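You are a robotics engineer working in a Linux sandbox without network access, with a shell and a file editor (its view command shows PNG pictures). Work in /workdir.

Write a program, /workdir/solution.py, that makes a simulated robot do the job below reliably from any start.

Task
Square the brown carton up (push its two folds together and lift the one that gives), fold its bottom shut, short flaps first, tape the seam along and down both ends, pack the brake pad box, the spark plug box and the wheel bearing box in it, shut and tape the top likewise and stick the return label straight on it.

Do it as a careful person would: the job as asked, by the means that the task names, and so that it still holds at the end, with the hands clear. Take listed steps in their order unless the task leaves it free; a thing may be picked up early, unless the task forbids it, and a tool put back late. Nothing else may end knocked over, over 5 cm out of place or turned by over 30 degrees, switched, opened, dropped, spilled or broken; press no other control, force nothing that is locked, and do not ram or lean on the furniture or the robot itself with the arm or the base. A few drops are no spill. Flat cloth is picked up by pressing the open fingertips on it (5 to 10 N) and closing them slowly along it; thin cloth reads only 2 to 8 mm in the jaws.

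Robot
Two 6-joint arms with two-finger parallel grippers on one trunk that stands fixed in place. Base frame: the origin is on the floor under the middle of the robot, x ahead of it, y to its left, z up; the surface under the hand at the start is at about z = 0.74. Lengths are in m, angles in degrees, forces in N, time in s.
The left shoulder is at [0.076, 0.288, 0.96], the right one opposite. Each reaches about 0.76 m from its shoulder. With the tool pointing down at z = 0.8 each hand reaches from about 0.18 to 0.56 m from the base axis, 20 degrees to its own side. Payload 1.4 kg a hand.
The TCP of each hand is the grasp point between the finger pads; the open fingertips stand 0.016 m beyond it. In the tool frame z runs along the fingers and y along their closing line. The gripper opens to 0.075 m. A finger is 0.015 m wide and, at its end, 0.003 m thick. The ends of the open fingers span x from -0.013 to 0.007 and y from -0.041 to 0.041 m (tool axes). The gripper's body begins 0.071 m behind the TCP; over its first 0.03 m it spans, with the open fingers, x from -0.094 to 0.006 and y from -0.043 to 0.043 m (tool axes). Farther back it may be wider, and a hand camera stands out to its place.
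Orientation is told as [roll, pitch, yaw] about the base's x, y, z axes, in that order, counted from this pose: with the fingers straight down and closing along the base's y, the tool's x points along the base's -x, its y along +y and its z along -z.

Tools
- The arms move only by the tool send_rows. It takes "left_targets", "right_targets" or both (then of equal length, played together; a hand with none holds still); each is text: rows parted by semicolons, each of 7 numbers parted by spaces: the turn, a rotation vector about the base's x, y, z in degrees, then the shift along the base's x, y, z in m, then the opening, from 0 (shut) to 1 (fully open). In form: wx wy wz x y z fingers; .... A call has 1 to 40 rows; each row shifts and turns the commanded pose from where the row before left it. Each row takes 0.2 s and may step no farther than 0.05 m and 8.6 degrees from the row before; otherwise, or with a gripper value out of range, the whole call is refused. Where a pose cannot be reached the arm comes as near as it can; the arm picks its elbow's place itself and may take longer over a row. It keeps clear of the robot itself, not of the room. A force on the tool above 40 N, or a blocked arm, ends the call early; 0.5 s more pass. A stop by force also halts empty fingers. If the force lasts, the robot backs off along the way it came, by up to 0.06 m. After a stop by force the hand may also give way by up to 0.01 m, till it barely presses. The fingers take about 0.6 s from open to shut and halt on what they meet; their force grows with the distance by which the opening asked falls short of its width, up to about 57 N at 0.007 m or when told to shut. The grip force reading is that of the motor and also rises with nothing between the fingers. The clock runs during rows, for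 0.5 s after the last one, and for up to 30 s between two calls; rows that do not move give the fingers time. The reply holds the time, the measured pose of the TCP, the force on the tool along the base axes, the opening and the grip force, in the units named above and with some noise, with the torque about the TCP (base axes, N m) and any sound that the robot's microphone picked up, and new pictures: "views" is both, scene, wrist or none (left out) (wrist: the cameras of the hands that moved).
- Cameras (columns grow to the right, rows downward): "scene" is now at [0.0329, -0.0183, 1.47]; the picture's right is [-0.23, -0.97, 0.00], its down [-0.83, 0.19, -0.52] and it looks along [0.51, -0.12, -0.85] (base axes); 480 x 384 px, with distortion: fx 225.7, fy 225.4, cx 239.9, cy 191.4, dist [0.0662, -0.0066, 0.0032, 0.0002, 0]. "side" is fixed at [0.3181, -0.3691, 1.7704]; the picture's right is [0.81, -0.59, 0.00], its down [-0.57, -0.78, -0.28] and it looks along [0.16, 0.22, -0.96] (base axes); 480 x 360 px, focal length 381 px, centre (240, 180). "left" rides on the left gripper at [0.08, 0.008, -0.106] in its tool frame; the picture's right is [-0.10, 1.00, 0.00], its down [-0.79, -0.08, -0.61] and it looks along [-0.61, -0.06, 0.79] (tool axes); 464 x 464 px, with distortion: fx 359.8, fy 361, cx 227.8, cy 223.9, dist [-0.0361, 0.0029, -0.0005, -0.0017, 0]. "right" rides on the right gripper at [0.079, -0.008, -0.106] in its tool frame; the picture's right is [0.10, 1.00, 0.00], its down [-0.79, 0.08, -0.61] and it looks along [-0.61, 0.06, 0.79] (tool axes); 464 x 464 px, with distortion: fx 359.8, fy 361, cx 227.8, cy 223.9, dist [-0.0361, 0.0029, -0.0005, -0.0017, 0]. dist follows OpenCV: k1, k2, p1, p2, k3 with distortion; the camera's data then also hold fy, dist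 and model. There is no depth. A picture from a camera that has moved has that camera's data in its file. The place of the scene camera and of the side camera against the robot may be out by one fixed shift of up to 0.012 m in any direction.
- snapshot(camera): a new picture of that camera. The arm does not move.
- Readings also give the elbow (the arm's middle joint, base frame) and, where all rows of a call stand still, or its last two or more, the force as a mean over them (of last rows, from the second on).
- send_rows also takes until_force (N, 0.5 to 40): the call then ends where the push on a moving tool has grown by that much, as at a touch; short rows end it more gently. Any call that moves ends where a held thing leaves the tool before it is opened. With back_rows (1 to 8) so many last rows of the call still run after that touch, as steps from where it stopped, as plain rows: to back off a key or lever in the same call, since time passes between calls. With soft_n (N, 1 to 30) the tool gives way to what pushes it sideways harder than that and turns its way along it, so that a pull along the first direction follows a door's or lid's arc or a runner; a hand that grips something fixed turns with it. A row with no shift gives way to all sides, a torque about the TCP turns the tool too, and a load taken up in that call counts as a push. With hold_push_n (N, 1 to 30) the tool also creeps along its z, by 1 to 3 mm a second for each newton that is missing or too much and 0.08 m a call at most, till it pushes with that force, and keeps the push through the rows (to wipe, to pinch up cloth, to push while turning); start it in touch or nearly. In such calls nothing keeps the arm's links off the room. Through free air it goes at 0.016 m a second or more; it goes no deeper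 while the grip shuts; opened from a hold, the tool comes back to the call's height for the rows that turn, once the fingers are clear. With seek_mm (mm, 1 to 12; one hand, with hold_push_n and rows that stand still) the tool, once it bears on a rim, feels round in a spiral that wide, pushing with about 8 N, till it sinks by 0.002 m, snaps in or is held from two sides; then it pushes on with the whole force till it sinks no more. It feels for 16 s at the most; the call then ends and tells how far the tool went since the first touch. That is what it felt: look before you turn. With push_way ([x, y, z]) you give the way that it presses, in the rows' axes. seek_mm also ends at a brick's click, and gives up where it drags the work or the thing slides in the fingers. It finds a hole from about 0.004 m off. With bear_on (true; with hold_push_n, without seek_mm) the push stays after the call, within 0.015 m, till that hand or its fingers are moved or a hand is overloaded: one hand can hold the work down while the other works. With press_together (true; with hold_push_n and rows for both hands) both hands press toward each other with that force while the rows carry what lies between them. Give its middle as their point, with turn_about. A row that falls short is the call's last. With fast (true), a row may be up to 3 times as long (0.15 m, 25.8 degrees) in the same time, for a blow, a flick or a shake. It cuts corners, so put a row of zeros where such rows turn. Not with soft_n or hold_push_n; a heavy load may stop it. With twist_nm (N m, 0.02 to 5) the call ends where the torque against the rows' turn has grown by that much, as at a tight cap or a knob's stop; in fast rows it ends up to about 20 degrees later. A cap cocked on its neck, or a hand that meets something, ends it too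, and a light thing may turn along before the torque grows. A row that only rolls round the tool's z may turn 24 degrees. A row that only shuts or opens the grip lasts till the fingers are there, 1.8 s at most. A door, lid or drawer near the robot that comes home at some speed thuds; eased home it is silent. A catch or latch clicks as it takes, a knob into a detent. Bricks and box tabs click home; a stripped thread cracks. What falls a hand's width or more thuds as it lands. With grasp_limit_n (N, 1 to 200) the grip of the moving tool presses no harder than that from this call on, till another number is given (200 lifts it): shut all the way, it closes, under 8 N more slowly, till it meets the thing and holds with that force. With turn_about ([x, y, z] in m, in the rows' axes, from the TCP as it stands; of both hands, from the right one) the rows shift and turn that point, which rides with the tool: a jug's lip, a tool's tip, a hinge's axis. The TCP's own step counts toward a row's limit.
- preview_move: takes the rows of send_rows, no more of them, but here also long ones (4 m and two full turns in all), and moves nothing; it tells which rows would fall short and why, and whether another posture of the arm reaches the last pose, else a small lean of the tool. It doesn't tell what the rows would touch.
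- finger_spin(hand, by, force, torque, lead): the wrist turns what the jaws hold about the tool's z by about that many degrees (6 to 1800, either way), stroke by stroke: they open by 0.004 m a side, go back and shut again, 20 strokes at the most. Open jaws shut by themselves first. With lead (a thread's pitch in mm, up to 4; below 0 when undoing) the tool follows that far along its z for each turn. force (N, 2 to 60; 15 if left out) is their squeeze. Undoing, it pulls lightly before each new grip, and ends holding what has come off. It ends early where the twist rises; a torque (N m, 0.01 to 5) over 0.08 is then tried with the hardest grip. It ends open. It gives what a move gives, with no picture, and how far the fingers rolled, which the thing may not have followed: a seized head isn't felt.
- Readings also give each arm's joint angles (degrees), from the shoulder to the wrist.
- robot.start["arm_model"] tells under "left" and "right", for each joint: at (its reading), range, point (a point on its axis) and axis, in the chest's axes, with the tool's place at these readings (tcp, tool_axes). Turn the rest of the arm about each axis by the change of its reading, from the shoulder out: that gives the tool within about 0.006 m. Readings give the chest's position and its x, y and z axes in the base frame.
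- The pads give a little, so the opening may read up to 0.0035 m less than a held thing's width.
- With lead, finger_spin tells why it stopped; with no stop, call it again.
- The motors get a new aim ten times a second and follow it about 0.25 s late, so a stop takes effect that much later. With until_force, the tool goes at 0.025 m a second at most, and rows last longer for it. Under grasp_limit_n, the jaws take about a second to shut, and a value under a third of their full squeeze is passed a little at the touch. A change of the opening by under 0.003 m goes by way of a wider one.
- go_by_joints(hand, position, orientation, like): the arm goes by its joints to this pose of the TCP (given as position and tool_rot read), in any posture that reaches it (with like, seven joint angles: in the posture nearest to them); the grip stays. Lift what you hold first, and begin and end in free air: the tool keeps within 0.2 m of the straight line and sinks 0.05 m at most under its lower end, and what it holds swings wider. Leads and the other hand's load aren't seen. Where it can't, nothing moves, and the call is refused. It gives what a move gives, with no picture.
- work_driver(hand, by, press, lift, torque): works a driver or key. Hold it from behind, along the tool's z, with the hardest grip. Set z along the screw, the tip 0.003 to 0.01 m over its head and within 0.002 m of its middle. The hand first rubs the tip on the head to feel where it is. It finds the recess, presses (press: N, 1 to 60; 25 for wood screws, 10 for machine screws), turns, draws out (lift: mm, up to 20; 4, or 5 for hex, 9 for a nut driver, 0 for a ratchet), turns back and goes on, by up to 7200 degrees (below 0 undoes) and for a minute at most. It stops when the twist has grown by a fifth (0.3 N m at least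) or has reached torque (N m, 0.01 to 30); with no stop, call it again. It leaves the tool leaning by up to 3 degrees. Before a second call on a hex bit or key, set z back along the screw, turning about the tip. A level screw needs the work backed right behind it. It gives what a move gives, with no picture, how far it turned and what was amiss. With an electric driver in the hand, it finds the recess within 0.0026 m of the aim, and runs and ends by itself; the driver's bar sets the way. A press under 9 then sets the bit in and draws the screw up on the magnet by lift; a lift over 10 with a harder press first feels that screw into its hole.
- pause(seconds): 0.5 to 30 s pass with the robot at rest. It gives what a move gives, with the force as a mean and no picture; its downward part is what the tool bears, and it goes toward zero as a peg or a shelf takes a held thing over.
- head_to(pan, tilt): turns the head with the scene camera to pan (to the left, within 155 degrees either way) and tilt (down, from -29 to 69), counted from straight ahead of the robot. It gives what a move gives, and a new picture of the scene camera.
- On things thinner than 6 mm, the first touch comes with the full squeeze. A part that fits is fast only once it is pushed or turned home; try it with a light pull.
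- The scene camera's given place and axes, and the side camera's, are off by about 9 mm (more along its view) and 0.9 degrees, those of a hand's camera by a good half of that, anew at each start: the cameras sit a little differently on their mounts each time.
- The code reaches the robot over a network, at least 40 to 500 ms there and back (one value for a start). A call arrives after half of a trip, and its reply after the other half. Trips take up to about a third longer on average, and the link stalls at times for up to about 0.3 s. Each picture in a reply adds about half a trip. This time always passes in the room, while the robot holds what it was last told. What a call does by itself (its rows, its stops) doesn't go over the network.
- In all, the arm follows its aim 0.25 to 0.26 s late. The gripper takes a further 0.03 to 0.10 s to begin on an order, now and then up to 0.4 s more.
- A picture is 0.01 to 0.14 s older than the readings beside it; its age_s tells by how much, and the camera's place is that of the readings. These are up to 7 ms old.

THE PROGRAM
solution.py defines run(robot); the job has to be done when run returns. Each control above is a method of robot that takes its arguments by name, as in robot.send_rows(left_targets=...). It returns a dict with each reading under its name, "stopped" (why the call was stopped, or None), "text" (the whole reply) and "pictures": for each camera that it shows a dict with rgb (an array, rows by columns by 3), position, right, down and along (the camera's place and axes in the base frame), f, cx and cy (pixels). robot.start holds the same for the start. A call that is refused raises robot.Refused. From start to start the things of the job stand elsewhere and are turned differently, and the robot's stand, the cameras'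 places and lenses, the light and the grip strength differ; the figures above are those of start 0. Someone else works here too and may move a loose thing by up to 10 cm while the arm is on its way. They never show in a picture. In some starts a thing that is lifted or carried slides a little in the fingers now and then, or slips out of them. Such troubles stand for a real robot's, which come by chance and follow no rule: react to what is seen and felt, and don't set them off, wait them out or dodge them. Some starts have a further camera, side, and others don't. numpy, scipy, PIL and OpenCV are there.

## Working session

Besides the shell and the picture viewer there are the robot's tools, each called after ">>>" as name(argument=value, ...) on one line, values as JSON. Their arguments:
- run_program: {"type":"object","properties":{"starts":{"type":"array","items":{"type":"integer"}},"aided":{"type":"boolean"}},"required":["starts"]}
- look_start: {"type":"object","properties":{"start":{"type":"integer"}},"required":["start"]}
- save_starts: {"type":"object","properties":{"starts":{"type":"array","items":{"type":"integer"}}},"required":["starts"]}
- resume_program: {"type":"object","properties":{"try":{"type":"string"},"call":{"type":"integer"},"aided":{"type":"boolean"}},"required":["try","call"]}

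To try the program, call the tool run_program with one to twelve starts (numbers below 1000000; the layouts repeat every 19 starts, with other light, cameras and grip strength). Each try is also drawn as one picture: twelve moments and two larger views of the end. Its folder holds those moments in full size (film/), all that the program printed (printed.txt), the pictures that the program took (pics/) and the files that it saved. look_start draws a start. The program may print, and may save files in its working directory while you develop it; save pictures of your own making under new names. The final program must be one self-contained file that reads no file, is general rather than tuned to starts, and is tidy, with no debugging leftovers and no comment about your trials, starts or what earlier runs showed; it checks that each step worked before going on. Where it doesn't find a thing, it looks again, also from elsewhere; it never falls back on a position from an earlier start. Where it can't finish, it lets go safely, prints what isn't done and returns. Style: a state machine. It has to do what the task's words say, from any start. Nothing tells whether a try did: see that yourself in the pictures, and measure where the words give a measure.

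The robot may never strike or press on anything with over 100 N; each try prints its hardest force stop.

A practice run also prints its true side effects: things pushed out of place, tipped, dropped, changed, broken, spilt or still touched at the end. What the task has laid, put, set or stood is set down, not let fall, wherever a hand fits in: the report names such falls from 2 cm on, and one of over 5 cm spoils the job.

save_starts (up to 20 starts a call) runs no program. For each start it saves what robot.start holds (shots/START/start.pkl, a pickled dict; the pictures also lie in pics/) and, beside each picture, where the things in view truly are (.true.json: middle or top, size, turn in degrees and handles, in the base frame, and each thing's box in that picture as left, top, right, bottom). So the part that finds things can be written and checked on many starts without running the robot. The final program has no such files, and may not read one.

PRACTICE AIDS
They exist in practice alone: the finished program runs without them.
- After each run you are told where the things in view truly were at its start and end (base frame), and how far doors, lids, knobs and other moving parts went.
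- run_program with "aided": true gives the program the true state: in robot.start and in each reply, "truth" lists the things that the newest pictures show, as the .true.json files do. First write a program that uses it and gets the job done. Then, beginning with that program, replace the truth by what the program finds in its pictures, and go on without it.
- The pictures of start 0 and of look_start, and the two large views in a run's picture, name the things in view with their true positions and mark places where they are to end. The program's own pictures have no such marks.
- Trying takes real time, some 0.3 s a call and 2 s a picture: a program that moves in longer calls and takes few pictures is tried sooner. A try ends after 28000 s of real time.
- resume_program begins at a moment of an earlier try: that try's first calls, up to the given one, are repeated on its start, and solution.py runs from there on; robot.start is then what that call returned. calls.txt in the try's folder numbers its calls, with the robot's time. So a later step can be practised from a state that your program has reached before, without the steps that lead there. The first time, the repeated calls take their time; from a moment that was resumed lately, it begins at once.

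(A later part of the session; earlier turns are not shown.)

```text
truly, at the start (base frame, m): brown carton middle [0.488, -0.094, 0.742], turned -66.0 degrees; brake pad box middle [0.383, 0.123, 0.757], turned -165.0 degrees; brown carton inside top [0.447, -0.112, 0.828], turned -66.0 degrees; spark plug box middle [0.53, 0.113, 0.753], turned -162.0 degrees; wheel bearing box middle [0.53, 0.222, 0.752], turned -80.0 degrees; return label middle [0.655, 0.195, 0.815], turned -102.0 degrees; brown carton left bottom flap middle [0.391, -0.099, 0.749], turned to 0.0 degrees (shut 90.0, open 0.0); brown carton front bottom flap middle [0.402, -0.133, 0.742], turned to 0.0 degrees (shut 90.0, open 0.0); brown carton left wall middle [0.473, -0.062, 0.749], turned to 2.0 degrees (shut 90.0, open 0.0); brown carton back bottom flap middle [0.472, -0.287, 0.752], turned to 0.0 degrees (shut 90.0, open 0.0); brown carton left top flap middle [0.555, -0.025, 0.749], turned to 0.0 degrees (shut 90.0, open 0.0); brown carton front top flap middle [0.573, -0.056, 0.742], turned to 0.0 degrees (shut 90.0, open 0.0); brown carton back wall middle [0.557, -0.249, 0.752], turned to 178.0 degrees (shut 90.0, open 0.0); brown carton back top flap middle [0.643, -0.211, 0.752], turned to 0.0 degrees (shut 90.0, open 0.0)
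truly, at the end (base frame, m): brown carton middle [0.283, -0.151, 0.914], turned -90.0 degrees; brake pad box middle [0.383, 0.123, 0.757], turned -165.0 degrees; brown carton inside top [0.36, -0.151, 0.855], turned -90.0 degrees; spark plug box middle [0.53, 0.113, 0.753], turned -162.0 degrees; wheel bearing box middle [0.53, 0.222, 0.752], turned -80.0 degrees; return label middle [0.655, 0.195, 0.815], turned -102.0 degrees; brown carton right top flap middle [0.239, -0.275, 0.797], turned to -0.0 degrees (shut 90.0, open 0.0); red tape gun middle [0.413, -0.659, 0.769], turned 36.0 degrees; brown carton front top flap middle [0.199, -0.151, 0.873], turned to 1.7 degrees (shut 90.0, open 0.0)
truly, parts that move: brown carton left bottom flap turns from 90 (shut) to 0 (open) degrees: 0 at the start, 0 to 172 on the way, 90 at the end; brown carton front bottom flap turns from 90 (shut) to 0 (open) degrees: 0 at the start, 0 to 90.5 on the way, 90.2 at the end; brown carton left wall turns from 90 (shut) to 0 (open) degrees: 2 at the start, 2 to 135 on the way, 88.8 at the end; brown carton back bottom flap turns from 90 (shut) to 0 (open) degrees: 0 at the start, -13.5 to 90.5 on the way, 90.2 at the end; brown carton left top flap turns from 90 (shut) to 0 (open) degrees: 0 at the start, 0 to 0 on the way, 0 at the end; brown carton front top flap turns from 90 (shut) to 0 (open) degrees: 0 at the start, 0 to 9.1 on the way, 1.7 at the end; brown carton back wall turns from 90 (shut) to 0 (open) degrees: 178 at the start, 45 to 178 on the way, 91.2 at the end; brown carton back top flap turns from 90 (shut) to 0 (open) degrees: 0 at the start, -0.3 to 2.2 on the way, 0.7 at the end
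Trouble in check_tape: the tape does not lie all along the seam and down both ends ['run:2359', 'step:2250', '
Trouble in check_tape: the tape does not lie all along the seam and down both ends ['run:2359', 'step:2250', '
Trouble in check_tape: the tape does not lie all along the seam and down both ends ['run:2359', 'step:2250', '
Trouble in check_tape: the tape does not lie all along the seam and down both ends ['run:2359', 'step:2250', '
Trouble in turn_over: a move was cut short: out of reach ['travel:429', 'follow:2424', 'follow:314'].

start 42: the program ran to its end; ended at 239 s after 146 calls; force stops 0; side effects: none; picture: runs/102_start42/film.png
truly, at the start (base frame, m): brown carton middle [0.366, -0.154, 0.742], turned -63.0 degrees; brake pad box middle [0.253, 0.168, 0.757], turned 168.0 degrees; brown carton inside top [0.327, -0.175, 0.828], turned -63.0 degrees; spark plug box middle [0.25, 0.042, 0.753], turned 7.0 degrees; wheel bearing box middle [0.393, 0.299, 0.752], turned -56.0 degrees; return label middle [0.388, 0.151, 0.815], turned -119.0 degrees; label feeder middle [0.411, 0.138, 0.777], turned -119.0 degrees; brown carton left bottom flap middle [0.27, -0.164, 0.749], turned to 0.0 degrees (shut 90.0, open 0.0); brown carton left wall middle [0.35, -0.123, 0.749], turned to 2.0 degrees (shut 90.0, open 0.0); brown carton front bottom flap middle [0.283, -0.197, 0.742], turned to 0.0 degrees (shut 90.0, open 0.0); brown carton left top flap middle [0.43, -0.082, 0.749], turned to 0.0 degrees (shut 90.0, open 0.0); brown carton front top flap middle [0.45, -0.112, 0.742], turned to 0.0 degrees (shut 90.0, open 0.0); brown carton back bottom flap middle [0.36, -0.348, 0.752], turned to 0.0 degrees (shut 90.0,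 open 0.0); brown carton back wall middle [0.444, -0.306, 0.752], turned to 178.0 degrees (shut 90.0, open 0.0); brown carton back top flap middle [0.527, -0.263, 0.752], turned to 0.0 degrees (shut 90.0, open 0.0)
truly, at the end (base frame, m): brown carton middle [0.366, -0.154, 0.742], turned -63.0 degrees; brake pad box middle [0.251, 0.204, 0.757], turned 170.0 degrees; brown carton inside top [0.327, -0.175, 0.828], turned -63.0 degrees; spark plug box middle [0.267, 0.324, 0.753], turned 68.0 degrees; wheel bearing box middle [0.393, 0.299, 0.752], turned -56.0 degrees; return label middle [0.388, 0.151, 0.815], turned -119.0 degrees; red tape gun middle [0.395, -0.55, 0.769], turned -2.0 degrees; brown carton back bottom flap middle [0.36, -0.348, 0.752], turned to 0.0 degrees (shut 90.0, open 0.0); brown carton back wall middle [0.444, -0.306, 0.752], turned to 178.0 degrees (shut 90.0, open 0.0)
truly, parts that move: brown carton left bottom flap turns from 90 (shut) to 0 (open) degrees: 0 at the start, 0 to 0 on the way, 0 at the end; brown carton left wall turns from 90 (shut) to 0 (open) degrees: 2 at the start, 2 to 2 on the way, 2 at the end; brown carton front bottom flap turns from 90 (shut) to 0 (open) degrees: 0 at the start, 0 to 0 on the way, 0 at the end; brown carton left top flap turns from 90 (shut) to 0 (open) degrees: 0 at the start, 0 to 0 on the way, 0 at the end; brown carton front top flap turns from 90 (shut) to 0 (open) degrees: 0 at the start, 0 to 0 on the way, 0 at the end; brown carton back bottom flap turns from 90 (shut) to 0 (open) degrees: 0 at the start, 0 to 0 on the way, 0 at the end; brown carton back wall turns from 90 (shut) to 0 (open) degrees: 178 at the start, 178 to 178 on the way, 178 at the end; brown carton back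 top flap turns from 90 (shut) to 0 (open) degrees: 0 at the start, 0 to 0 on the way, 0 at the end

start 54: the program ran to its end; ended at 1004 s after 588 calls; force stops 4, the hardest at 48 N; side effects: none; picture: runs/102_start54/film.png
truly, at the start (base frame, m): brown carton middle [0.298, -0.129, 0.742], turned -89.0 degrees; brake pad box middle [0.262, 0.127, 0.757], turned -100.0 degrees; brown carton inside top [0.254, -0.13, 0.828], turned -89.0 degrees; spark plug box middle [0.351, 0.101, 0.753], turned -76.0 degrees; wheel bearing box middle [0.3, 0.265, 0.752], turned 106.0 degrees; return label middle [0.392, 0.258, 0.815], turned -91.0 degrees; brown carton left wall middle [0.298, -0.094, 0.749], turned to 2.0 degrees (shut 90.0, open 0.0); brown carton left top flap middle [0.388, -0.092, 0.749], turned to 0.0 degrees (shut 90.0, open 0.0); brown carton front top flap middle [0.392, -0.127, 0.742], turned to 0.0 degrees (shut 90.0, open 0.0); brown carton left bottom flap middle [0.208, -0.096, 0.749], turned to 0.0 degrees (shut 90.0, open 0.0); brown carton front bottom flap middle [0.205, -0.131, 0.742], turned to 0.0 degrees (shut 90.0, open 0.0); label feeder middle [0.418, 0.257, 0.777], turned -91.0 degrees; brown carton back wall middle [0.302, -0.299, 0.752], turned to 178.0 degrees (shut 90.0, open 0.0); brown carton back top flap middle [0.396, -0.297, 0.752], turned to 0.0 degrees (shut 90.0, open 0.0); brown carton back bottom flap middle [0.208, -0.301, 0.752], turned to 0.0 degrees (shut 90.0, open 0.0); leaflet middle [0.687, -0.126, 0.873], turned -100.0 degrees
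truly, at the end (base frame, m): brown carton middle [0.477, -0.083, 0.792], turned -90.0 degrees; brake pad box middle [0.363, -0.138, 0.764], turned -89.0 degrees; spark plug box middle [0.436, -0.142, 0.76], turned -90.0 degrees; wheel bearing box middle [0.279, 0.354, 0.752], turned 77.0 degrees; return label middle [0.393, 0.257, 0.815], turned -90.0 degrees; red tape gun middle [0.429, -0.665, 0.769], turned 35.0 degrees; brown carton right top flap middle [0.391, -0.209, 0.882], turned to 0.1 degrees (shut 90.0, open 0.0); label feeder middle [0.419, 0.257, 0.777], turned -90.0 degrees
truly, parts that move: brown carton left wall turns from 90 (shut) to 0 (open) degrees: 2 at the start, 2 to 135 on the way, 87.8 at the end; brown carton left top flap turns from 90 (shut) to 0 (open) degrees: 0 at the start, 0 to 2.1 on the way, 0.4 at the end; brown carton front top flap turns from 90 (shut) to 0 (open) degrees: 0 at the start, -20.2 to 6.4 on the way, 0.8 at the end; brown carton left bottom flap turns from 90 (shut) to 0 (open) degrees: 0 at the start, 0 to 170 on the way, 89.9 at the end; brown carton front bottom flap turns from 90 (shut) to 0 (open) degrees: 0 at the start, -0.6 to 90.4 on the way, 90.1 at the end; brown carton back wall turns from 90 (shut) to 0 (open) degrees: 178 at the start, 45 to 178 on the way, 92.2 at the end; brown carton back top flap turns from 90 (shut) to 0 (open) degrees: 0 at the start, -0.1 to 4.9 on the way, 1 at the end; brown carton back bottom flap turns from 90 (shut) to 0 (open) degrees: 0 at the start, -20.1 to 90.4 on the way, 90.1 at the end
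Trouble in clear: a move was cut short: stopped in row 2 (left hand): the force on the tool passed its limit a
Trouble in clear: a move was cut short: stopped in row 1 (left hand): the force on the tool passed its limit a
Trouble in clear: a move was cut short: stopped in row 1 (left hand): the force on the tool passed its limit a
Trouble in clear: a move was cut short: stopped in row 1 (left hand): the force on the tool passed its limit a

start 43: the program ran to its end; ended at 1447 s after 699 calls; force stops 0; side effects: none; picture: runs/102_start43/film.png
truly, at the start (base frame, m): brown carton middle [0.475, -0.131, 0.742], turned -92.0 degrees; brake pad box middle [0.388, 0.066, 0.757], turned -92.0 degrees; brown carton inside top [0.43, -0.13, 0.828], turned -92.0 degrees; spark plug box middle [0.406, 0.234, 0.753], turned 169.0 degrees; wheel bearing box middle [0.521, 0.213, 0.752], turned 134.0 degrees; return label middle [0.48, 0.088, 0.815], turned -105.0 degrees; brown carton left bottom flap middle [0.386, -0.094, 0.749], turned to 0.0 degrees (shut 90.0, open 0.0); brown carton front bottom flap middle [0.381, -0.129, 0.742], turned to 0.0 degrees (shut 90.0, open 0.0); brown carton left wall middle [0.476, -0.096, 0.749], turned to 2.0 degrees (shut 90.0, open 0.0); brown carton back bottom flap middle [0.376, -0.298, 0.752], turned to 0.0 degrees (shut 90.0, open 0.0); brown carton back wall middle [0.47, -0.301, 0.752], turned to 178.0 degrees (shut 90.0, open 0.0); brown carton left top flap middle [0.566, -0.099, 0.749], turned to 0.0 degrees (shut 90.0, open 0.0); label feeder middle [0.505, 0.081, 0.777], turned -105.0 degrees; brown carton front top flap middle [0.569, -0.134, 0.742], turned to 0.0 degrees (shut 90.0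, open 0.0); brown carton back top flap middle [0.564, -0.304, 0.752], turned to 0.0 degrees (shut 90.0, open 0.0)
truly, at the end (base frame, m): brown carton middle [0.483, -0.138, 0.792], turned -52.0 degrees; brake pad box middle [0.437, -0.261, 0.764], turned 129.0 degrees; brown carton inside top [0.414, -0.191, 0.748], turned -52.0 degrees; spark plug box middle [0.484, -0.209, 0.76], turned 129.0 degrees; wheel bearing box middle [0.441, -0.254, 0.793], turned 128.0 degrees; return label middle [0.453, -0.169, 0.845], turned -142.0 degrees; brown carton back wall middle [0.35, -0.25, 0.792], turned to 92.3 degrees (shut 90.0, open 0.0); brown carton back top flap middle [0.384, -0.223, 0.843], turned to 89.9 degrees (shut 90.0, open 0.0); red tape gun middle [0.529, -0.519, 0.769], turned 4.0 degrees
truly, parts that move: brown carton left bottom flap turns from 90 (shut) to 0 (open) degrees: 0 at the start, 0 to 172 on the way, 89.7 at the end; brown carton front bottom flap turns from 90 (shut) to 0 (open) degrees: 0 at the start, -1.3 to 90.4 on the way, 90 at the end; brown carton left wall turns from 90 (shut) to 0 (open) degrees: 2 at the start, 2 to 135 on the way, 87.7 at the end; brown carton back bottom flap turns from 90 (shut) to 0 (open) degrees: 0 at the start, -21 to 90.5 on the way, 90 at the end; brown carton back wall turns from 90 (shut) to 0 (open) degrees: 178 at the start, 45 to 178 on the way, 92.3 at the end; brown carton left top flap turns from 90 (shut) to 0 (open) degrees: 0 at the start, 0 to 172 on the way, 93.3 at the end; brown carton front top flap turns from 90 (shut) to 0 (open) degrees: 0 at the start, -11.9 to 90.3 on the way, 90.2 at the end; brown carton back top flap turns from 90 (shut) to 0 (open) degrees: 0 at the start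, -0.4 to 90.6 on the way, 89.9 at the end
Trouble in tape: the tape gun has moved in the hand ['tape:1983', 'check_grasp:1891', 'gun_in_hand:1236'].
The label lies 0 degrees off the seam.

start 46: the program ran to its end; ended at 303 s after 187 calls; force stops 0; side effects: none; picture: runs/102_start46/film.png
truly, at the start (base frame, m): brown carton middle [0.458, -0.1, 0.742], turned -86.0 degrees; brake pad box middle [0.359, 0.302, 0.757], turned 61.0 degrees; brown carton inside top [0.414, -0.104, 0.828], turned -86.0 degrees; spark plug box middle [0.486, 0.095, 0.753], turned 81.0 degrees; wheel bearing box middle [0.5, 0.352, 0.752], turned -76.0 degrees; return label middle [0.609, 0.168, 0.815], turned -84.0 degrees; brown carton left bottom flap middle [0.366, -0.072, 0.749], turned to 0.0 degrees (shut 90.0, open 0.0); brown carton front bottom flap middle [0.365, -0.107, 0.742], turned to 0.0 degrees (shut 90.0, open 0.0); brown carton left wall middle [0.456, -0.065, 0.749], turned to 2.0 degrees (shut 90.0, open 0.0); label feeder middle [0.635, 0.17, 0.777], turned -84.0 degrees; brown carton back bottom flap middle [0.377, -0.277, 0.752], turned to 0.0 degrees (shut 90.0, open 0.0); brown carton left top flap middle [0.545, -0.058, 0.749], turned to 0.0 degrees (shut 90.0, open 0.0); brown carton front top flap middle [0.552, -0.093, 0.742], turned to 0.0 degrees (shut 90.0, open 0.0); brown carton back wall middle [0.471, -0.27, 0.752], turned to 178.0 degrees (shut 90.0, open 0.0); brown carton back top flap middle [0.565, -0.263, 0.752], turned to 0.0 degrees (shut 90.0, open 0.0)
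truly, at the end (base frame, m): brown carton middle [0.458, -0.1, 0.742], turned -86.0 degrees; brake pad box middle [0.359, 0.302, 0.757], turned 61.0 degrees; brown carton inside top [0.414, -0.104, 0.828], turned -86.0 degrees; spark plug box middle [0.456, 0.198, 0.753], turned 53.0 degrees; wheel bearing box middle [0.5, 0.352, 0.752], turned -76.0 degrees; return label middle [0.609, 0.168, 0.815], turned -84.0 degrees; red tape gun middle [0.363, -0.672, 0.769], turned 33.0 degrees; brown carton back bottom flap middle [0.377, -0.277, 0.752], turned to 0.0 degrees (shut 90.0, open 0.0)
truly, parts that move: brown carton left bottom flap turns from 90 (shut) to 0 (open) degrees: 0 at the start, 0 to 0 on the way, 0 at the end; brown carton front bottom flap turns from 90 (shut) to 0 (open) degrees: 0 at the start, 0 to 0 on the way, 0 at the end; brown carton left wall turns from 90 (shut) to 0 (open) degrees: 2 at the start, 2 to 2 on the way, 2 at the end; brown carton back bottom flap turns from 90 (shut) to 0 (open) degrees: 0 at the start, 0 to 0 on the way, 0 at the end; brown carton left top flap turns from 90 (shut) to 0 (open) degrees: 0 at the start, 0 to 0 on the way, 0 at the end; brown carton front top flap turns from 90 (shut) to 0 (open) degrees: 0 at the start, 0 to 0 on the way, 0 at the end; brown carton back wall turns from 90 (shut) to 0 (open) degrees: 178 at the start, 178 to 178 on the way, 178 at the end; brown carton back top flap turns from 90 (shut) to 0 (open) degrees: 0 at the start, 0 to 0 on the way, 0 at the end

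start 47: the program ran to its end; ended at 1282 s after 637 calls; force stops 0; side effects: none; picture: runs/102_start47/film.png
truly, at the start (base frame, m): brown carton middle [0.381, -0.05, 0.742], turned -73.0 degrees; brake pad box middle [0.358, 0.217, 0.757], turned 103.0 degrees; brown carton inside top [0.339, -0.063, 0.828], turned -73.0 degrees; spark plug box middle [0.482, 0.168, 0.753], turned -20.0 degrees; wheel bearing box middle [0.496, 0.331, 0.752], turned 87.0 degrees; return label middle [0.623, 0.158, 0.815], turned -75.0 degrees; brown carton left bottom flap middle [0.285, -0.042, 0.749], turned to 0.0 degrees (shut 90.0, open 0.0); brown carton front bottom flap middle [0.291, -0.077, 0.742], turned to 0.0 degrees (shut 90.0, open 0.0); brown carton left wall middle [0.371, -0.016, 0.749], turned to 2.0 degrees (shut 90.0, open 0.0); brown carton left top flap middle [0.457, 0.01, 0.749], turned to 0.0 degrees (shut 90.0, open 0.0); brown carton back bottom flap middle [0.341, -0.239, 0.752], turned to 0.0 degrees (shut 90.0, open 0.0); brown carton front top flap middle [0.471, -0.022, 0.742], turned to 0.0 degrees (shut 90.0, open 0.0); brown carton back wall middle [0.431, -0.212, 0.752], turned to 178.0 degrees (shut 90.0, open 0.0); label feeder middle [0.649, 0.165, 0.777], turned -75.0 degrees; brown carton back top flap middle [0.521, -0.185, 0.752], turned to 0.0 degrees (shut 90.0, open 0.0)
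truly, at the end (base frame, m): brake pad box middle [0.428, -0.239, 0.764], turned 133.0 degrees; brown carton inside top [0.417, -0.181, 0.748], turned -49.0 degrees; spark plug box middle [0.49, -0.19, 0.76], turned -47.0 degrees; wheel bearing box middle [0.438, -0.225, 0.793], turned -48.0 degrees; return label middle [0.449, -0.151, 0.845], turned -137.0 degrees; brown carton back wall middle [0.352, -0.237, 0.792], turned to 89.9 degrees (shut 90.0, open 0.0); brown carton back top flap middle [0.384, -0.209, 0.843], turned to 89.9 degrees (shut 90.0, open 0.0); red tape gun middle [0.502, -0.436, 0.769], turned 28.0 degrees
truly, parts that move: brown carton left bottom flap turns from 90 (shut) to 0 (open) degrees: 0 at the start, 0 to 172 on the way, 89.7 at the end; brown carton front bottom flap turns from 90 (shut) to 0 (open) degrees: 0 at the start, -1.5 to 90.5 on the way, 90 at the end; brown carton left wall turns from 90 (shut) to 0 (open) degrees: 2 at the start, 2 to 135 on the way, 90.1 at the end; brown carton left top flap turns from 90 (shut) to 0 (open) degrees: 0 at the start, -1.3 to 172 on the way, 93.6 at the end; brown carton back bottom flap turns from 90 (shut) to 0 (open) degrees: 0 at the start, -13.6 to 90.5 on the way, 90 at the end; brown carton front top flap turns from 90 (shut) to 0 (open) degrees: 0 at the start, -18.4 to 90.1 on the way, 90.1 at the end; brown carton back wall turns from 90 (shut) to 0 (open) degrees: 178 at the start, 45 to 178 on the way, 89.9 at the end; brown carton back top flap turns from 90 (shut) to 0 (open) degrees: 0 at the start, -0.2 to 90.5 on the way, 89.9 at the end
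Trouble in take_gun: the hand missed the handle of the tape gun ['take_gun:1935', 'move_gun:1911', 'pick_gun:1
Trouble in take_gun: the hand missed the handle of the tape gun ['take_gun:1935', 'move_gun:1911', 'pick_gun:1
The label lies 1 degrees off the seam.
```

```bash
cd /workdir && for s in 46 42 54; do echo "== $s"; grep -v "^  *c[0-9]" runs/102_start$s/dev.txt | cut -c1-220 | tail -32; done
```

```text
== 46
## 0 survey
   calibrated 16 1.0 2.7 0
   vs|feeder [-2 16] 1|spark [ 3 13] 4|brake [ 1 12] -1|bearing [-1 14] 3|blank [ 4 14] 2
## 45 clear
   rest [ 0.42 -0.62  0.77] 34.99999999999999 0.61
   close tape gun 0.97 -0.005
   in hand [-0.0097  0.0005  0.004  -0.54   -0.8948] 0.71
   close spark box 0.92 -0.003
   aside spark [0.46  0.16  0.751] 0.9
   close spark box 1.0 -0.002
   aside spark [0.46  0.18  0.752] 0.9
   close spark box 1.0 -0.002
   aside spark [0.46  0.18  0.752] 0.9
   close spark box 1.0 -0.003
   aside spark [0.46  0.18  0.752] 0.9
   close spark box 1.0 -0.003
   aside spark [0.46  0.2   0.751] 0.9
   close spark box 1.0 -0.001
   aside spark [0.44  0.22  0.752] 0.9
== 42
## 0 survey
   calibrated 16 1.0 1.5 0
   vs|feeder [-4 -5] -0|spark [-6 -4] -3|brake [-3 -3] 0|bearing [-2 -5] 1|gun [-11   0] -0|blank [-7 -5] -0
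## 44 clear
   close spark box 1.0 -0.001
   aside spark [0.26  0.32  0.752] 0.9
   loosen [0.25  0.165 0.774] [0.    0.025 0.   ] 0.025662826043119813
   loosen [0.25  0.188 0.774] [0.    0.025 0.   ] 0.06844894944973251
   loosen [0.25  0.206 0.774] [-0.    -0.025  0.   ] -0.021467929683100052
   loosen [0.25  0.199 0.774] [0.    0.025 0.   ] 0.06844894944973715
   loosen [0.25  0.217 0.774] [-0.    -0.025  0.   ] -0.03349565018626372
   loosen [0.25  0.212 0.774] [-0.    -0.025  0.   ] 0.008456135787591357
== 54
>356 rip >357 rip >359 rip ## 360 tape_end
   pin 1.0 1.0 [ 0.05 -0.06  0.05] [ 60.  60. 180.]
   in hand [-0.      0.0007  0.0008  0.8319  0.5702] 0.91
>366 rip >367 rip >368 rip >369 rip >370 rip >371 rip >373 rip    in hand [ 0.0006  0.0003  0.0009 -0.2275  0.1405] 0.84
>381 rip >385 rip >388 snap    in hand [-0.0138  0.0015 -0.0003  0.1541  3.8709] 0.32
## 398 check_tape
   K 400 [ 399 -189] 133 [90 90 90 90] | true [ 337 -244] -49 fbf 90
   tape [1. 1. 1.]
## 405 turn_over
   clasp [np.float64(0.8)] [(array([-0.91, -0.27, -0.32]), 0.65), (array([ 0.47, -0.57, -0.68]), 0)]
   K 417 [ 398 -158] 92 [90 90 90 90] | true [ 317 -159] -88 rw 88 rbf 93 fbf 90
   clasp [np.float64(-4.91), np.float64(0.65)] [(array([-0.81,  0.51,  0.29]), 0), (array([0.57, 0.77, 0.28]), 0)]
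   K 429 [ 379 -152] 92 [0 0 0 0] | true [ 384 -151] -88 rw 88 rbf 91
   pinch ('left', 3, 30, 0.02, 28) 0.72
   K 442 [ 355 -102] 97 [3 1 0 3] | true [445 -89] -83 rw 88
## 442 pack
   clasp [np.float64(0.8)] [(array([-0.81, -0.29, -0.51]), 0), (array([ 0.84, -0.  , -0.54]), 0.65)]
   K 454 [385 -84] 91 [ 4  0 -3  3] | true [477 -83] -90 
   pack spark [-2.52 -1.27 -0.02  0.63]
   close spark box 1.0 -0.004
   K 479 [385 -84] 91 [ 4  0 -3  3] | true [477 -83] -90 
   pack brake [-2.52 -1.27 -0.04  0.06]
   close brake box 1.0 -0.004
   K 504 [385 -84] 91 [ 4  0 -3  3] | true [477 -83] -90 
   close bearing box 1.0 -0.001
   aside bearing [0.26  0.36  0.751] 0.9
   close bearing box 1.0 -0.001
   aside bearing [0.26  0.36  0.751] 0.9
   close bearing box 1.0 -0.001
   aside bearing [0.26  0.36  0.752] 0.9
   close bearing box 1.0 -0.001
   aside bearing [0.26  0.36  0.751] 0.9
```

```bash
cd /workdir && cat src/b_body.py
```

```text
class Trouble(Exception):
    """A step did not work."""


class NoWay(Trouble):
    """No collision-free way was found."""


TABLE = 0.74
DECK, MAST, HEAD = (Block(vec(*centre), np.eye(3), vec(*half)) for centre, half in (
    ((-0.04, 0, 0.7), (0.209, 0.42, 0.168)), ((-0.06, 0, 1.2), (0.045, 0.04, 0.35)), ((-0.01, 0, 1.43), (0.09, 0.09, 0.12))))
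FIXTURES = [Block(vec(0.5, 0, TABLE - 0.2), np.eye(3), vec(1, 2, 0.2)), DECK, MAST, HEAD]


class Body:
    """The robot's calls, the commanded poses that persist between them, and moves that keep clear of things."""

    def __init__(self, robot):
        self.robot = robot
        self.reading = robot.start
        self.arms = {h: Arm(robot.start['arm_model'][h], np.array(robot.start['chest position'])) for h in HANDS}
        self.aim = {h: self.pose(h) for h in HANDS}
        self.opening = {h: 1.0 for h in HANDS}
        self.load = {h: np.zeros((0, 4)) for h in HANDS}
        self.weight = {h: 0.0 for h in HANDS}
        self.sounds, self.adrift = Counter(), set(HANDS)
        self.random = np.random.default_rng(0)

    def call(self, name, **arguments):
        try:
            reply = getattr(self.robot, name)(**arguments)
        except self.robot.Refused as refusal:
            raise Trouble('a call was refused: %s' % refusal)
        self.reading = {**self.reading, **reply}
        self.sounds.update(re.findall(r'\w+', ' '.join(re.findall(r'heard:(.*)', reply['text']))))
        return reply

    def read_pose(self, h):
        return np.array(self.reading[h + '_position']), tool(*self.reading[h + '_tool_rot'])

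    def pose(self, h):
        return self.arms[h].true(self.read_pose(h))

    def calibrate(self, h, errors):
        told = self.arms[h].told(self.aim[h])
        self.arms[h].calibrate(errors)
        self.aim[h] = self.arms[h].true(told)

    def force(self, h):
        return np.array(self.reading[h + '_ft_force'])

    def width(self, h):
        return self.reading[h + '_opening']

    def follow(self, paths, step=0.04, swing=8.0, rest=0, **options):
        """Send the hands through lists of poses, side by side. A third entry in a pose sets the opening."""
        paths = {h: [path] if isinstance(path, tuple) else list(path) for h, path in paths.items()}
        rows, aims = {h: [] for h in paths}, {h: [] for h in paths}
        now, opening = {h: self.arms[h].told(self.aim[h]) for h in paths}, dict(self.opening)
        for i in range(max(map(len, paths.values()))):
            goals = {h: path[min(i, len(path) - 1)] for h, path in paths.items()}
            goals = {h: self.arms[h].told(self.arms[h].eased(*goal[:2])) + goal[2:] for h, goal in goals.items()}
            moves = {h: (turn_of(goals[h][1] @ now[h][1].T), goals[h][0] - now[h][0]) for h in paths}
            count = max(1, *(math.ceil(max(np.linalg.norm(w) / swing, np.linalg.norm(d) / step)) for w, d in moves.values()))
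            for h, (w, d) in moves.items():
                opening[h] = goals[h][2] if len(goals[h]) > 2 else opening[h]
                rows[h] += [np.r_[w / count, d / count, opening[h]]] * count
                aims[h] += [(now[h][0] + d * k / count, turn(w * k / count) @ now[h][1]) for k in range(1, count + 1)]
                now[h] = goals[h][:2]
        for h in paths:
            rows[h] += [np.r_[np.zeros(6), opening[h]]] * rest
            aims[h] += aims[h][-1:] * rest
        first, total, lost = 0, len(rows[min(rows)]), 0.0
        while first < total:
            last = min(first + 40, total)
            text = {h + '_targets': ';'.join(' '.join('%.6f' % v for v in row) for row in rows[h][first:last]) for h in paths}
            reply = self.call('send_rows', views='none', **text, **options)
            for h, row, far, angle in re.findall(r'(left|right) hand out of reach.*?row (\d+):.*?short by ([\d.]+) m and ([\d.]+)', reply['text']):
                last, lost = min(last, first + int(row)), lost + float(far) / 0.012 + float(angle) / 10
                self.adrift.add(h)
            cut_short, first = reply['stopped'] or lost > 1, last
            for h in paths:
                self.aim[h] = self.pose(h) if cut_short else self.arms[h].true(aims[h][last - 1])
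                self.opening[h] = rows[h][last - 1][6]
            if cut_short:
                self.adrift.update(paths)
                raise Trouble('a move was cut short: %s' % (reply['stopped'] or 'out of reach'))

    def track(self, ways, limit=15.0, gain=0.8, loads=None, **options):
        """Follow poses one by one, adding to each command what the soft arms lagged behind the one before."""
        lag = {h: np.zeros(6) for h in ways[0]} if loads is None else loads
        for way in ways:
            goal = {h: self.arms[h].angles(*way[h][:2])[0] for h in way}
            self.follow({h: (*self.arms[h].chain(goal[h] + lag[h])[:2], *way[h][2:]) for h in way}, **options)
            for h in way:
                lag[h] = lag[h] + gain * (goal[h] - self.arms[h].angles(*self.pose(h))[0])
                lag[h] *= min(1.0, limit / max(np.linalg.norm(self.force(h)), 1.0))
        return lag

    def descend(self, h, pose):
        """Lower a hand round a thing on the table, the last of the way slowly."""
        lag = self.track([{h: (pose[0] + height * Z, pose[1])} for height in (0.055, 0.04, 0.02)], step=0.02)
        self.track([{h: (pose[0] + height * Z, pose[1])} for height in (0.008, 0.002)], loads=lag, step=0.005)

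    def lags(self, poses, distance):
        return any(np.linalg.norm(self.pose(h)[0] - pose[0]) > distance for h, pose in poses.items())

    def grip(self, h, opening, **options):
        self.follow({h: (*self.aim[h], opening)}, **options)

    def shift(self, moves, **options):
        self.follow({h: (self.aim[h][0] + d, self.aim[h][1]) for h, d in moves.items()}, **options)

    def hold(self, h, grasp, spheres, weight):
        """Note that a hand holds a thing: the tool's pose and covering spheres, both in the thing's axes."""
        origin, axes = invert(grasp)
        self.load[h], self.weight[h] = np.c_[origin + spheres[:, :3] @ axes.T, spheres[:, 3]], weight

    def forget_load(self, h):
        self.load[h], self.weight[h] = np.zeros((0, 4)), 0.0

    def upheld(self, h, pose, loads=()):
        """The command under which a hand rests at a pose while it bears what it holds and exerts these loads."""
        if not self.weight[h]:
            return pose
        p, R = pose[:2]
        return self.arms[h].pushing(p, R, [(p + R @ self.load[h][:, :3].mean(0), self.weight[h] * Z), *loads]) + tuple(pose[2:])

    def cover(self, h, opening=None):
        return np.vstack([hand_spheres(self.opening[h] if opening is None else opening), self.load[h]])

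    def gaps(self, h, q, blocks, opening=None, other=None):
        """For joint angles q, each sphere's gap to the blocks and to the other arm, and the spheres' centres."""
        centres, radii = self.arms[h].spheres(q, self.cover(h, opening))
        gap = np.min([distance_to(centres, block) for block in blocks + FIXTURES], axis=0)
        gap[..., -2:] = 1.0
        if other is not False:
            arm = self.arms[OTHER[h]]
            spots, sizes = arm.spheres(arm.angles(*(other or self.pose(OTHER[h])))[0], self.cover(OTHER[h]))
            large = sizes > 0.0135
            large[:2] = True
            square = (centres ** 2).sum(-1)[..., None] + (spots[large] ** 2).sum(-1) - 2 * centres @ spots[large].T
            gap = np.minimum(gap, (np.sqrt(np.maximum(square, 0)) - sizes[large]).min(-1) - 0.01)
        return gap - radii, centres

    def route(self, h, start, goal, blocks, margin=0.025):
        """Joint angles along a way from start to goal that keeps off the blocks."""
        arm = self.arms[h]
        ends = np.array([arm.angles(*start)[0], arm.angles(*goal)[0]])
        end_gaps, end_centres = self.gaps(h, ends, blocks)
        low, high = np.minimum(arm.limits[:, 0] + 0.1, ends.min(0)), np.maximum(arm.limits[:, 1] - 0.1, ends.max(0))
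        low[2], low[4], high[4] = min(0.4, ends[:, 2].min()), min(-1.3, ends[:, 4].min()), max(1.3, ends[:, 4].max())

        def ways(vias, count):
            knots = np.concatenate([np.tile(ends[0], (len(vias), 1, 1)), vias, np.tile(ends[1], (len(vias), 1, 1))], 1)
            k = np.arange(1, count + 1)[:, None] / count
            return np.concatenate([knots[:, i, None] * (1 - k) + knots[:, i + 1, None] * k for i in range(3)], 1)

        def rate(vias, count=9):
            q = ways(vias, count)
            gap, centres = self.gaps(h, q, blocks)
            near = [end_gaps[i] + 0.25 * np.linalg.norm(centres - end_centres[i], axis=-1) for i in (0, 1)]
            lack = np.maximum(np.minimum(margin, np.minimum(*near)) - gap, 0).max(-1)
            length = np.linalg.norm(np.diff(q, axis=1, prepend=np.tile(ends[0], (len(q), 1, 1))) * [1, 1, 1, .5, .5, .3], axis=-1)
            return length.sum(1) + 150 * lack.max(1) + 300 * lack.mean(1), lack.max(1)

        straight = ends[0] + vec(1 / 3, 2 / 3)[:, None] * (ends[1] - ends[0])
        best = straight
        if rate(best[None], 16)[1][0] > 0.003:
            lifts = [vec(0, -a, -b, 0, 0, 0) for a in (0.1, 0.3, 0.6) for b in (-0.3, 0, 0.25, 0.5)]
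            pool = np.array([base + lift for base in (straight, ends) for lift in lifts] + [straight])
            for spread in (0.4, 0.3, 0.2, 0.15, 0.1, 0.07, 0.05, 0.03):
                pool = np.clip(pool, low, high)
                elite = pool[np.argsort(rate(pool)[0])[:4]]
                best = elite[0]
                if spread < 0.15 and rate(best[None], 16)[1][0] < 0.003:
                    break
                noise = self.random.normal(0, spread, (36, 2, 6)) * (self.random.random((36, 2, 6)) < 0.5)
                pool = np.concatenate([elite, np.repeat(elite, 9, 0) + noise])
            if rate(best[None], 16)[1][0] > 0.7 * margin:
                raise NoWay('no free way for the %s hand' % h)
        return np.vstack([ends[0], ways(best[None], 30)[0]])

    def travel(self, h, goal, blocks, step=0.045, swing=8.0):
        """Take one hand to a pose through free air; out of a narrow place and into one, by way of the air above it."""
        ascent, descent = [self.pose(h) if self.weight[h] else self.aim[h]], [goal[:2]]
        try:
            q = self.route(h, ascent[0], descent[0], blocks)
        except NoWay:
            ascent, descent = (self.climb(h, end, blocks, min(end[0][2] + 0.07, TABLE + 0.24), None) for end in ascent + descent)
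            q = self.route(h, ascent[-1], descent[-1], blocks)
        p, R = self.arms[h].chain(q)[:2]
        cost = np.maximum(np.linalg.norm(np.diff(p, axis=0), axis=1) / step,
                          np.linalg.norm(turn_of(R[1:] @ R[:-1].transpose(0, 2, 1)), axis=1) / swing)
        marks, spent = [], 0
        for i, c in enumerate(cost):
            if spent + c > 1:
                marks.append(i)
                spent = 0
            spent += c
        way = ascent[1:] + [(p[i], R[i]) for i in marks] + descent[:0:-1] + [goal]
        self.follow({h: [self.upheld(h, pose) for pose in way]}, step=step * 1.08, swing=swing * 1.06)

    def climb(self, h, pose, blocks, height, opening):
        """Poses that lead up out of a narrow place, each with the most room that is to be had near the one below."""
        arm, way = self.arms[h], [pose]
        while way[-1][0][2] < height:
            change = np.zeros(6)
            for spread in (1, 0.6, 0.3, 0.15):
                trials = np.vstack([change, change + self.random.normal(0, spread, (100, 6)) * (1, 1, 0, 1, 1, 1)])
                p, R = way[-1][0] + 0.03 * Z + 0.008 * trials[:, :3], turn(4 * trials[:, 3:]) @ way[-1][1]
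                gap = self.gaps(h, arm.angles(p, R)[0], blocks, opening, False)[0].min(-1)
                merit = np.minimum(gap, 0.025) + 0.003 * np.minimum(arm.room(p, R) - 6, 0) - 0.001 * (trials ** 2).sum(1)
                change = trials[np.argmax(merit)]
            way.append((p[np.argmax(merit)], R[np.argmax(merit)]))
        return way

    def back_out(self, h, blocks):
        """Draw a hand that is near to things back along its fingers, and up into free air."""
        p, R = self.aim[h]
        spots = np.array([p, p + 0.015 * Z - 0.03 * R[:, 2], p + 0.03 * Z - 0.012 * R[:, 2]])
        gaps = self.gaps(h, self.arms[h].angles(spots, np.array([R] * 3))[0], blocks, None, False)[0].min(1)
        if gaps[0] < 0.015:
            start = spots[1 if gaps[1] > min(gaps[2], 0.005) - 0.005 else 2], R
            self.follow({h: self.climb(h, start, blocks, min(start[0][2] + 0.12, TABLE + 0.3), None)}, step=0.012, swing=4)

    def settle(self):
        """Make the robot's commanded poses the ones that are noted here, where a move that was cut short has parted them."""
        while self.adrift:
            h = self.adrift.pop()
            p, R = self.arms[h].told(self.aim[h])
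            self.call('go_by_joints', hand=h, position=p.tolist(), orientation=Rotation.from_matrix(R @ DOWN).as_euler('xyz', degrees=True).tolist())

    def worth(self, h, p, R, scenes, opening=None, others=None, margin=0.015, touching=True):
        """How good each way (first axis) through poses (second axis) is: 1 for ample room, below 0 for none.

        scenes holds the blocks at each pose. Fingers that are touching need less room toward their tips.
        """
        room = self.arms[h].room(p, R).min(-1)
        worth = np.minimum(room / 10, 1.0) - 5 * (room < 2)
        able = np.nonzero(room >= 2)[0]
        for k, blocks in enumerate(scenes if len(able) else []):
            q = self.arms[h].angles(p[able, k], R[able, k])[0]
            gap = self.gaps(h, q, blocks, opening, others[k] if others else False)[0]
            need = np.full(gap.shape[-1], margin)
            if touching:
                gap[:, :4] = 1.0
                need[4:26] = np.minimum(margin, 0.15 * (TIP - hand_spheres(0)[4:26, 2]))
            worth[able] = np.minimum(worth[able], (gap / need).min(-1))
        return worth

    def bearing(self, h, tip, R, force):
        """The command under which the fingertips rest at tip and exert that force."""
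        return self.arms[h].pushing(behind(tip, R), R, [(tip, force)])

    def tip(self, h):
        p, R = self.pose(h)
        return p + TIP * R[:, 2]

    def bring(self, goals, blocks):
        """Take the hands to their poses one after the other, setting the opening first."""
        for order in (list(goals), list(goals)[::-1]):
            try:
                for h in order:
                    if len(goals[h]) > 2 and abs(goals[h][2] - self.opening[h]) > 0.01:
                        self.opening[h] = goals[h][2]
                    if np.linalg.norm(goals[h][0] - self.aim[h][0]) + np.abs(goals[h][1] - self.aim[h][1]).sum() > 1e-3:
                        self.travel(h, goals[h], blocks)
                return
            except NoWay as trouble:
                failure = trouble
        raise failure


def side_by_side(ways):
    """A list of poses for each hand, from a list of moments that each hold a pose for each hand."""
    return {h: [way[h] for way in ways] for h in ways[0]}


def leaning(toward, tilt, spin=0):
    return leanings([tilt], [toward], [spin])[0]


def leanings(tilts, headings, spins):
    """Tool axes for each tilt from straight down, toward each heading, with each spin about the fingers."""
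    grid = np.array(np.meshgrid(headings, tilts, spins, indexing='ij')).reshape(3, -1).T
    return Rotation.from_euler('ZYZ', grid * [1, -1, 1], degrees=True).as_matrix() @ DOWN
```

```bash
cd /workdir && for s in 51 55 49; do echo "== $s"; grep -v "^  *c[0-9]" runs/102_start$s/dev.txt | sed -n '/take_gun/,$p' | cut -c1-250 | head -48; done
```

```text
== 51
## 196 take_gun
   clasp [np.float64(0.66), np.float64(1.03)] [(array([-0.91, -0.14, -0.4 ]), 0.65), (array([ 0.64, -0.13, -0.75]), 0.65)]
   K 208 [ 450 -173] 98 [92 92 57 40] | true [ 363 -184] -82 rbf 94 fbf 53
   clasp [np.float64(0.66), np.float64(0.98)] [(array([-0.91, -0.  , -0.42]), 0.65), (array([ 0.64, -0.49, -0.59]), 0.65)]
   K 220 [ 463 -164] 118 [92 92 52 36] | true [ 385 -203] -62 fbf 53
   clasp [np.float64(0.66), np.float64(0.45)] [(array([-0.91, -0.  , -0.42]), 0.65), (array([ 0.47, -0.68, -0.57]), 0)]
   K 232 [ 450 -166] 134 [92 93 55 66] | true [ 387 -225] -47 fbf 53
   rest [ 0.45 -0.62  0.77] 34.99999999999999 0.83
   close tape gun 0.99 -0.001
   in hand [-0.0013  0.0028 -0.0063  0.419  -0.977 ] 0.81
   close tape gun 0.9 0.003
## 258 tape
   in hand [ 0.0018 -0.0007  0.0046  0.6202 -0.3773] 0.95
>273 rip >275 rip >276 rip    in hand [-0.0001 -0.0016  0.0004  0.5003 -1.4253] 0.94
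>283 rip >284 rip >285 rip >286 rip >287 rip ## 288 tape_end
   pin 0.92 1.0 [ 0.08 -0.06  0.05] [ 75.  60. -90.]
   in hand [0.     0.0014 0.0007 0.6532 1.4911] 0.95
>294 rip >295 rip >296 rip >297 rip >298 rip >299 rip >300 rip    in hand [ 0.0011 -0.001  -0.0002 -0.2    -0.0171] 0.92
>307 rip >308 rip >312 rip >316 snap    in hand [-0.0009 -0.0004 -0.0001 -0.8598  0.639 ] 0.57
## 327 check_tape
   K 329 [ 452 -161] 135 [90 90 90 90] | true [ 389 -221] -46 fbf 90
   tape [1.   1.   0.08]
Trouble in check_tape: the tape does not lie all along the seam and down both ends ['run:2359', 'step:2250', 'check_tape:2050'].
## 334 recover
   K 338 [ 452 -161] 135 [90 90 90 90] | true [ 389 -221] -46 
## 338 take_gun
   rest [ 0.45 -0.62  0.77] 34.99999999999999 0.83
   close tape gun 0.96 0.001
   in hand [ 0.0038  0.0009 -0.0039 -0.6219  0.9612] 0.68
   close tape gun 0.92 0.003
## 364 tape
   in hand [ 0.0008 -0.0008  0.0018  0.2624 -0.1285] 0.95
>378 rip >379 rip >381 rip    in hand [ 0.0006 -0.0022  0.0004  0.705  -1.2761] 0.93
>388 rip >389 rip >390 rip >391 rip >392 rip ## 393 tape_end
   pin 0.9 0.9 [ 0.05 -0.06  0.05] [ 75.  60. -90.]
   in hand [-0.0007  0.0017  0.0007  0.707   1.2047] 0.96
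>399 rip >400 rip >401 rip >402 rip >403 rip >404 rip >405 rip    in hand [ 0.0009 -0.0008 -0.0003 -0.1266 -0.0043] 0.9
>416 rip >419 rip >423 snap    in hand [-0.0005  0.0005 -0.     -1.1978  0.8444] 0.57
## 433 check_tape
   K 435 [ 451 -160] 135 [90 90 90 90] | true [ 388 -220] -46 fbf 90
   tape [1.   1.   0.08]
Trouble in check_tape: the tape does not lie all along the seam and down both ends ['run:2359', 'step:2250', 'check_tape:2050'].
## 440 recover
   K 444 [ 451 -160] 135 [90 90 90 90] | true [ 388 -220] -46 
## 444 take_gun
   close tape gun 0.91 0.003
## 454 tape
   in hand [ 0.0011 -0.001  -0.0011  0.3496 -0.1465] 0.96
== 55
## 138 take_gun
   clasp [np.float64(0.66), np.float64(1.03)] [(array([-0.91, -0.14, -0.4 ]), 0.65), (array([ 0.64, -0.13, -0.75]), 0.65)]
   K 150 [ 449 -169] 98 [92 91 48 75] | true [ 361 -182] -81 rbf 94 fbf 53
   clasp [np.float64(0.66), np.float64(0.98)] [(array([-0.91, -0.  , -0.42]), 0.65), (array([ 0.64, -0.49, -0.59]), 0.65)]
   K 162 [ 459 -163] 118 [92 91 52 90] | true [ 379 -203] -63 fbf 53
   clasp [np.float64(0.66), np.float64(0.45)] [(array([-0.91, -0.  , -0.42]), 0.65), (array([ 0.47, -0.68, -0.57]), 0)]
   K 174 [ 451 -165] 133 [92 91 54 67] | true [ 384 -225] -48 fbf 53
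   rest [ 0.45 -0.62  0.77] 34.99999999999999 0.64
   close tape gun 0.99 -0.003
   in hand [ 0.003   0.0028  0.0027 -0.521   0.0647] 0.98
   rest [ 0.45 -0.62  0.77] 34.99999999999999 0.65
   close tape gun 0.88 0.0
   in hand [-0.0141 -0.0012  0.0009 -0.0658 -0.1906] 0.39
   close tape gun 0.98 0.0
## 216 tape
   in hand [ 0.0016  0.0008  0.0047  0.1191 -0.6094] 0.65
>228 rip >231 rip >232 rip    in hand [ 0.0006 -0.0015  0.0003 -0.1552 -1.5475] 0.78
>239 rip >240 rip >241 rip >242 rip >243 rip ## 244 tape_end
   pin 0.75 0.89 [ 0.06 -0.06  0.05] [ 75.  60. -90.]
   in hand [-0.0002  0.0024  0.0004 -0.3145  0.6892] 0.75
>250 rip >251 rip >252 rip >253 rip >254 rip >256 rip    in hand [-0.0001 -0.0013 -0.0002  1.0429  0.0337] 0.88
>265 rip >266 rip >268 rip >271 snap    in hand [-0.0006 -0.0017  0.0013 -0.4915  1.5642] 0.58
## 281 check_tape
   K 283 [ 451 -162] 134 [90 90 90 90] | true [ 384 -223] -47 fbf 90
   tape [1.   1.   0.17]
Trouble in check_tape: the tape does not lie all along the seam and down both ends ['run:2359', 'step:2250', 'check_tape:2050'].
## 288 recover
   K 292 [ 451 -162] 134 [90 90 90 90] | true [ 384 -223] -47 fbf 90
## 292 take_gun
   rest [ 0.45 -0.62  0.77] 34.99999999999999 0.65
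   close tape gun 0.96 -0.002
   in hand [-0.0136 -0.0001  0.0046 -1.6863  0.2131] 0.91
   rest [ 0.45 -0.62  0.77] 34.99999999999999 0.65
   close tape gun 0.95 -0.002
   in hand [-0.0168  0.0006  0.0046 -2.6142 -0.562 ] 0.92
   close tape gun 0.99 0.001
## 334 tape
   in hand [-0.0006  0.0008  0.0013  0.9689 -0.4017] 0.65
>349 rip >352 rip    in hand [ 0.0005 -0.0014  0.0001 -0.1683 -1.3409] 0.77
>359 rip >360 rip >361 rip >362 rip >363 rip ## 364 tape_end
   pin 0.9 0.9 [ 0.06 -0.06  0.05] [ 75.  60. -90.]
   in hand [ 0.0004  0.002  -0.0004 -0.4654  0.6506] 0.81
>370 rip >371 rip >372 rip >373 rip >374 rip >375 rip >377 rip    in hand [ 0.0003 -0.0014  0.0001  0.7023 -0.0918] 0.65
>385 rip >388 rip >391 snap    in hand [-0.001  -0.0017  0.0019 -0.4     1.6157] 0.58
## 401 check_tape
   K 403 [ 448 -156] 136 [90 90 90 90] | true [ 382 -219] -46 fbf 90
   tape [1.   1.   0.17]
Trouble in check_tape: the tape does not lie all along the seam and down both ends ['run:2359', 'step:2250', 'check_tape:2050'].
== 49
## 211 take_gun
   clasp [np.float64(0.8)] [(array([-0.84, -0.19, -0.51]), 0.65), (array([ 0.47, -0.57, -0.68]), 0)]
   K 223 [ 383 -202] 128 [91 91 56 66] | true [ 313 -254] -54 fbf 53 rbf 93 rw 90
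   close tape gun 0.88 0.002
## 233 tape
   in hand [-0.0001 -0.0015  0.0025  1.2309  0.3001] 0.83
>244 rip >247 rip >249 rip    in hand [-0.0059 -0.0013 -0.003   0.3562  0.105 ] 0.86
>256 rip >257 rip >259 rip ## 261 tape_end
   pin 0.9 0.9 [ 0.08 -0.06  0.05] [ 75.  60. 180.]
   in hand [ 0.0002  0.0005 -0.0004 -0.2111  0.3656] 0.83
>267 rip >268 rip >269 rip >270 rip >271 rip >272 rip    in hand [ 0.0006 -0.0003  0.0012  0.2247  0.4045] 0.78
>282 rip >284 rip >290 snap    in hand [-0.0032  0.0005  0.0008 -0.8606  0.2502] 0.64
## 300 check_tape
   K 302 [ 377 -205] 130 [90 90 90 90] | true [ 307 -257] -51 fbf 90 lbf 92
   tape [1.   1.   0.42]
Trouble in check_tape: the tape does not lie all along the seam and down both ends ['run:2359', 'step:2250', 'check_tape:2050'].
## 307 recover
   K 311 [ 377 -205] 130 [90 90 90 90] | true [ 307 -257] -51 fbf 90 rbf 93 rw 88 lbf 92 bbf 90
## 311 take_gun
   close tape gun 0.88 0.002
## 321 tape
   in hand [-0.0012 -0.0017  0.0035  1.2174  0.4265] 0.8
>333 rip >337 rip    in hand [-0.0007 -0.001   0.0001  0.9529 -0.3492] 0.93
>344 rip >345 rip >347 rip >348 rip ## 349 tape_end
   pin 1.0 1.0 [ 0.06 -0.06  0.05] [ 60.  60. 180.]
   in hand [0.0004 0.0005 0.0007 0.0131 0.3938] 0.93
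>355 rip >356 rip >357 rip >358 rip >359 rip >360 rip >362 rip    in hand [ 0.0004  0.0003  0.0005 -0.5685  0.1536] 0.75
>370 rip >374 rip >377 snap    in hand [ 0.0014  0.0023  0.0011 -1.2354  0.3282] 0.67
## 387 check_tape
   K 389 [ 374 -203] 130 [90 90 90 90] | true [ 305 -255] -52 fbf 90 rbf 93 lbf 92
   tape [1.   1.   0.67]
Trouble in check_tape: the tape does not lie all along the seam and down both ends ['run:2359', 'step:2250', 'check_tape:2050'].
## 394 recover
   K 398 [ 375 -203] 130 [90 90 90 90] | true [ 305 -255] -52 fbf 90 rbf 93 rw 88 lbf 92
## 398 take_gun
   close tape gun 0.87 0.002
## 408 tape
   in hand [-0.0011 -0.0013 -0.0004 -1.2794  1.2853] 0.71
>421 rip >422 rip >424 rip    in hand [-0.0038 -0.0004  0.0058 -3.1905 -1.8453] 0.6
>431 rip >432 rip >434 rip ## 436 tape_end
   pin 1.0 1.0 [ 0.05 -0.06  0.05] [ 60.  60. 180.]
   in hand [-0.0005  0.0018 -0.0037 -1.0812 -0.2707] 0.69
>442 rip >443 rip >444 rip >445 rip >446 rip >447 rip >449 rip    in hand [-0.0005  0.     -0.0018 -0.3932 -0.1248] 0.58
Trouble in tape_end: a move was cut short: out of reach ['roll:1949', 'follow:2424', 'follow:314'].
## 454 recover
Trouble in recover: a move was cut short: out of reach ['back_out:452', 'follow:2424', 'follow:314'].
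Trouble in recover: a move was cut short: out of reach ['back_out:452', 'follow:2424', 'follow:314'].
```

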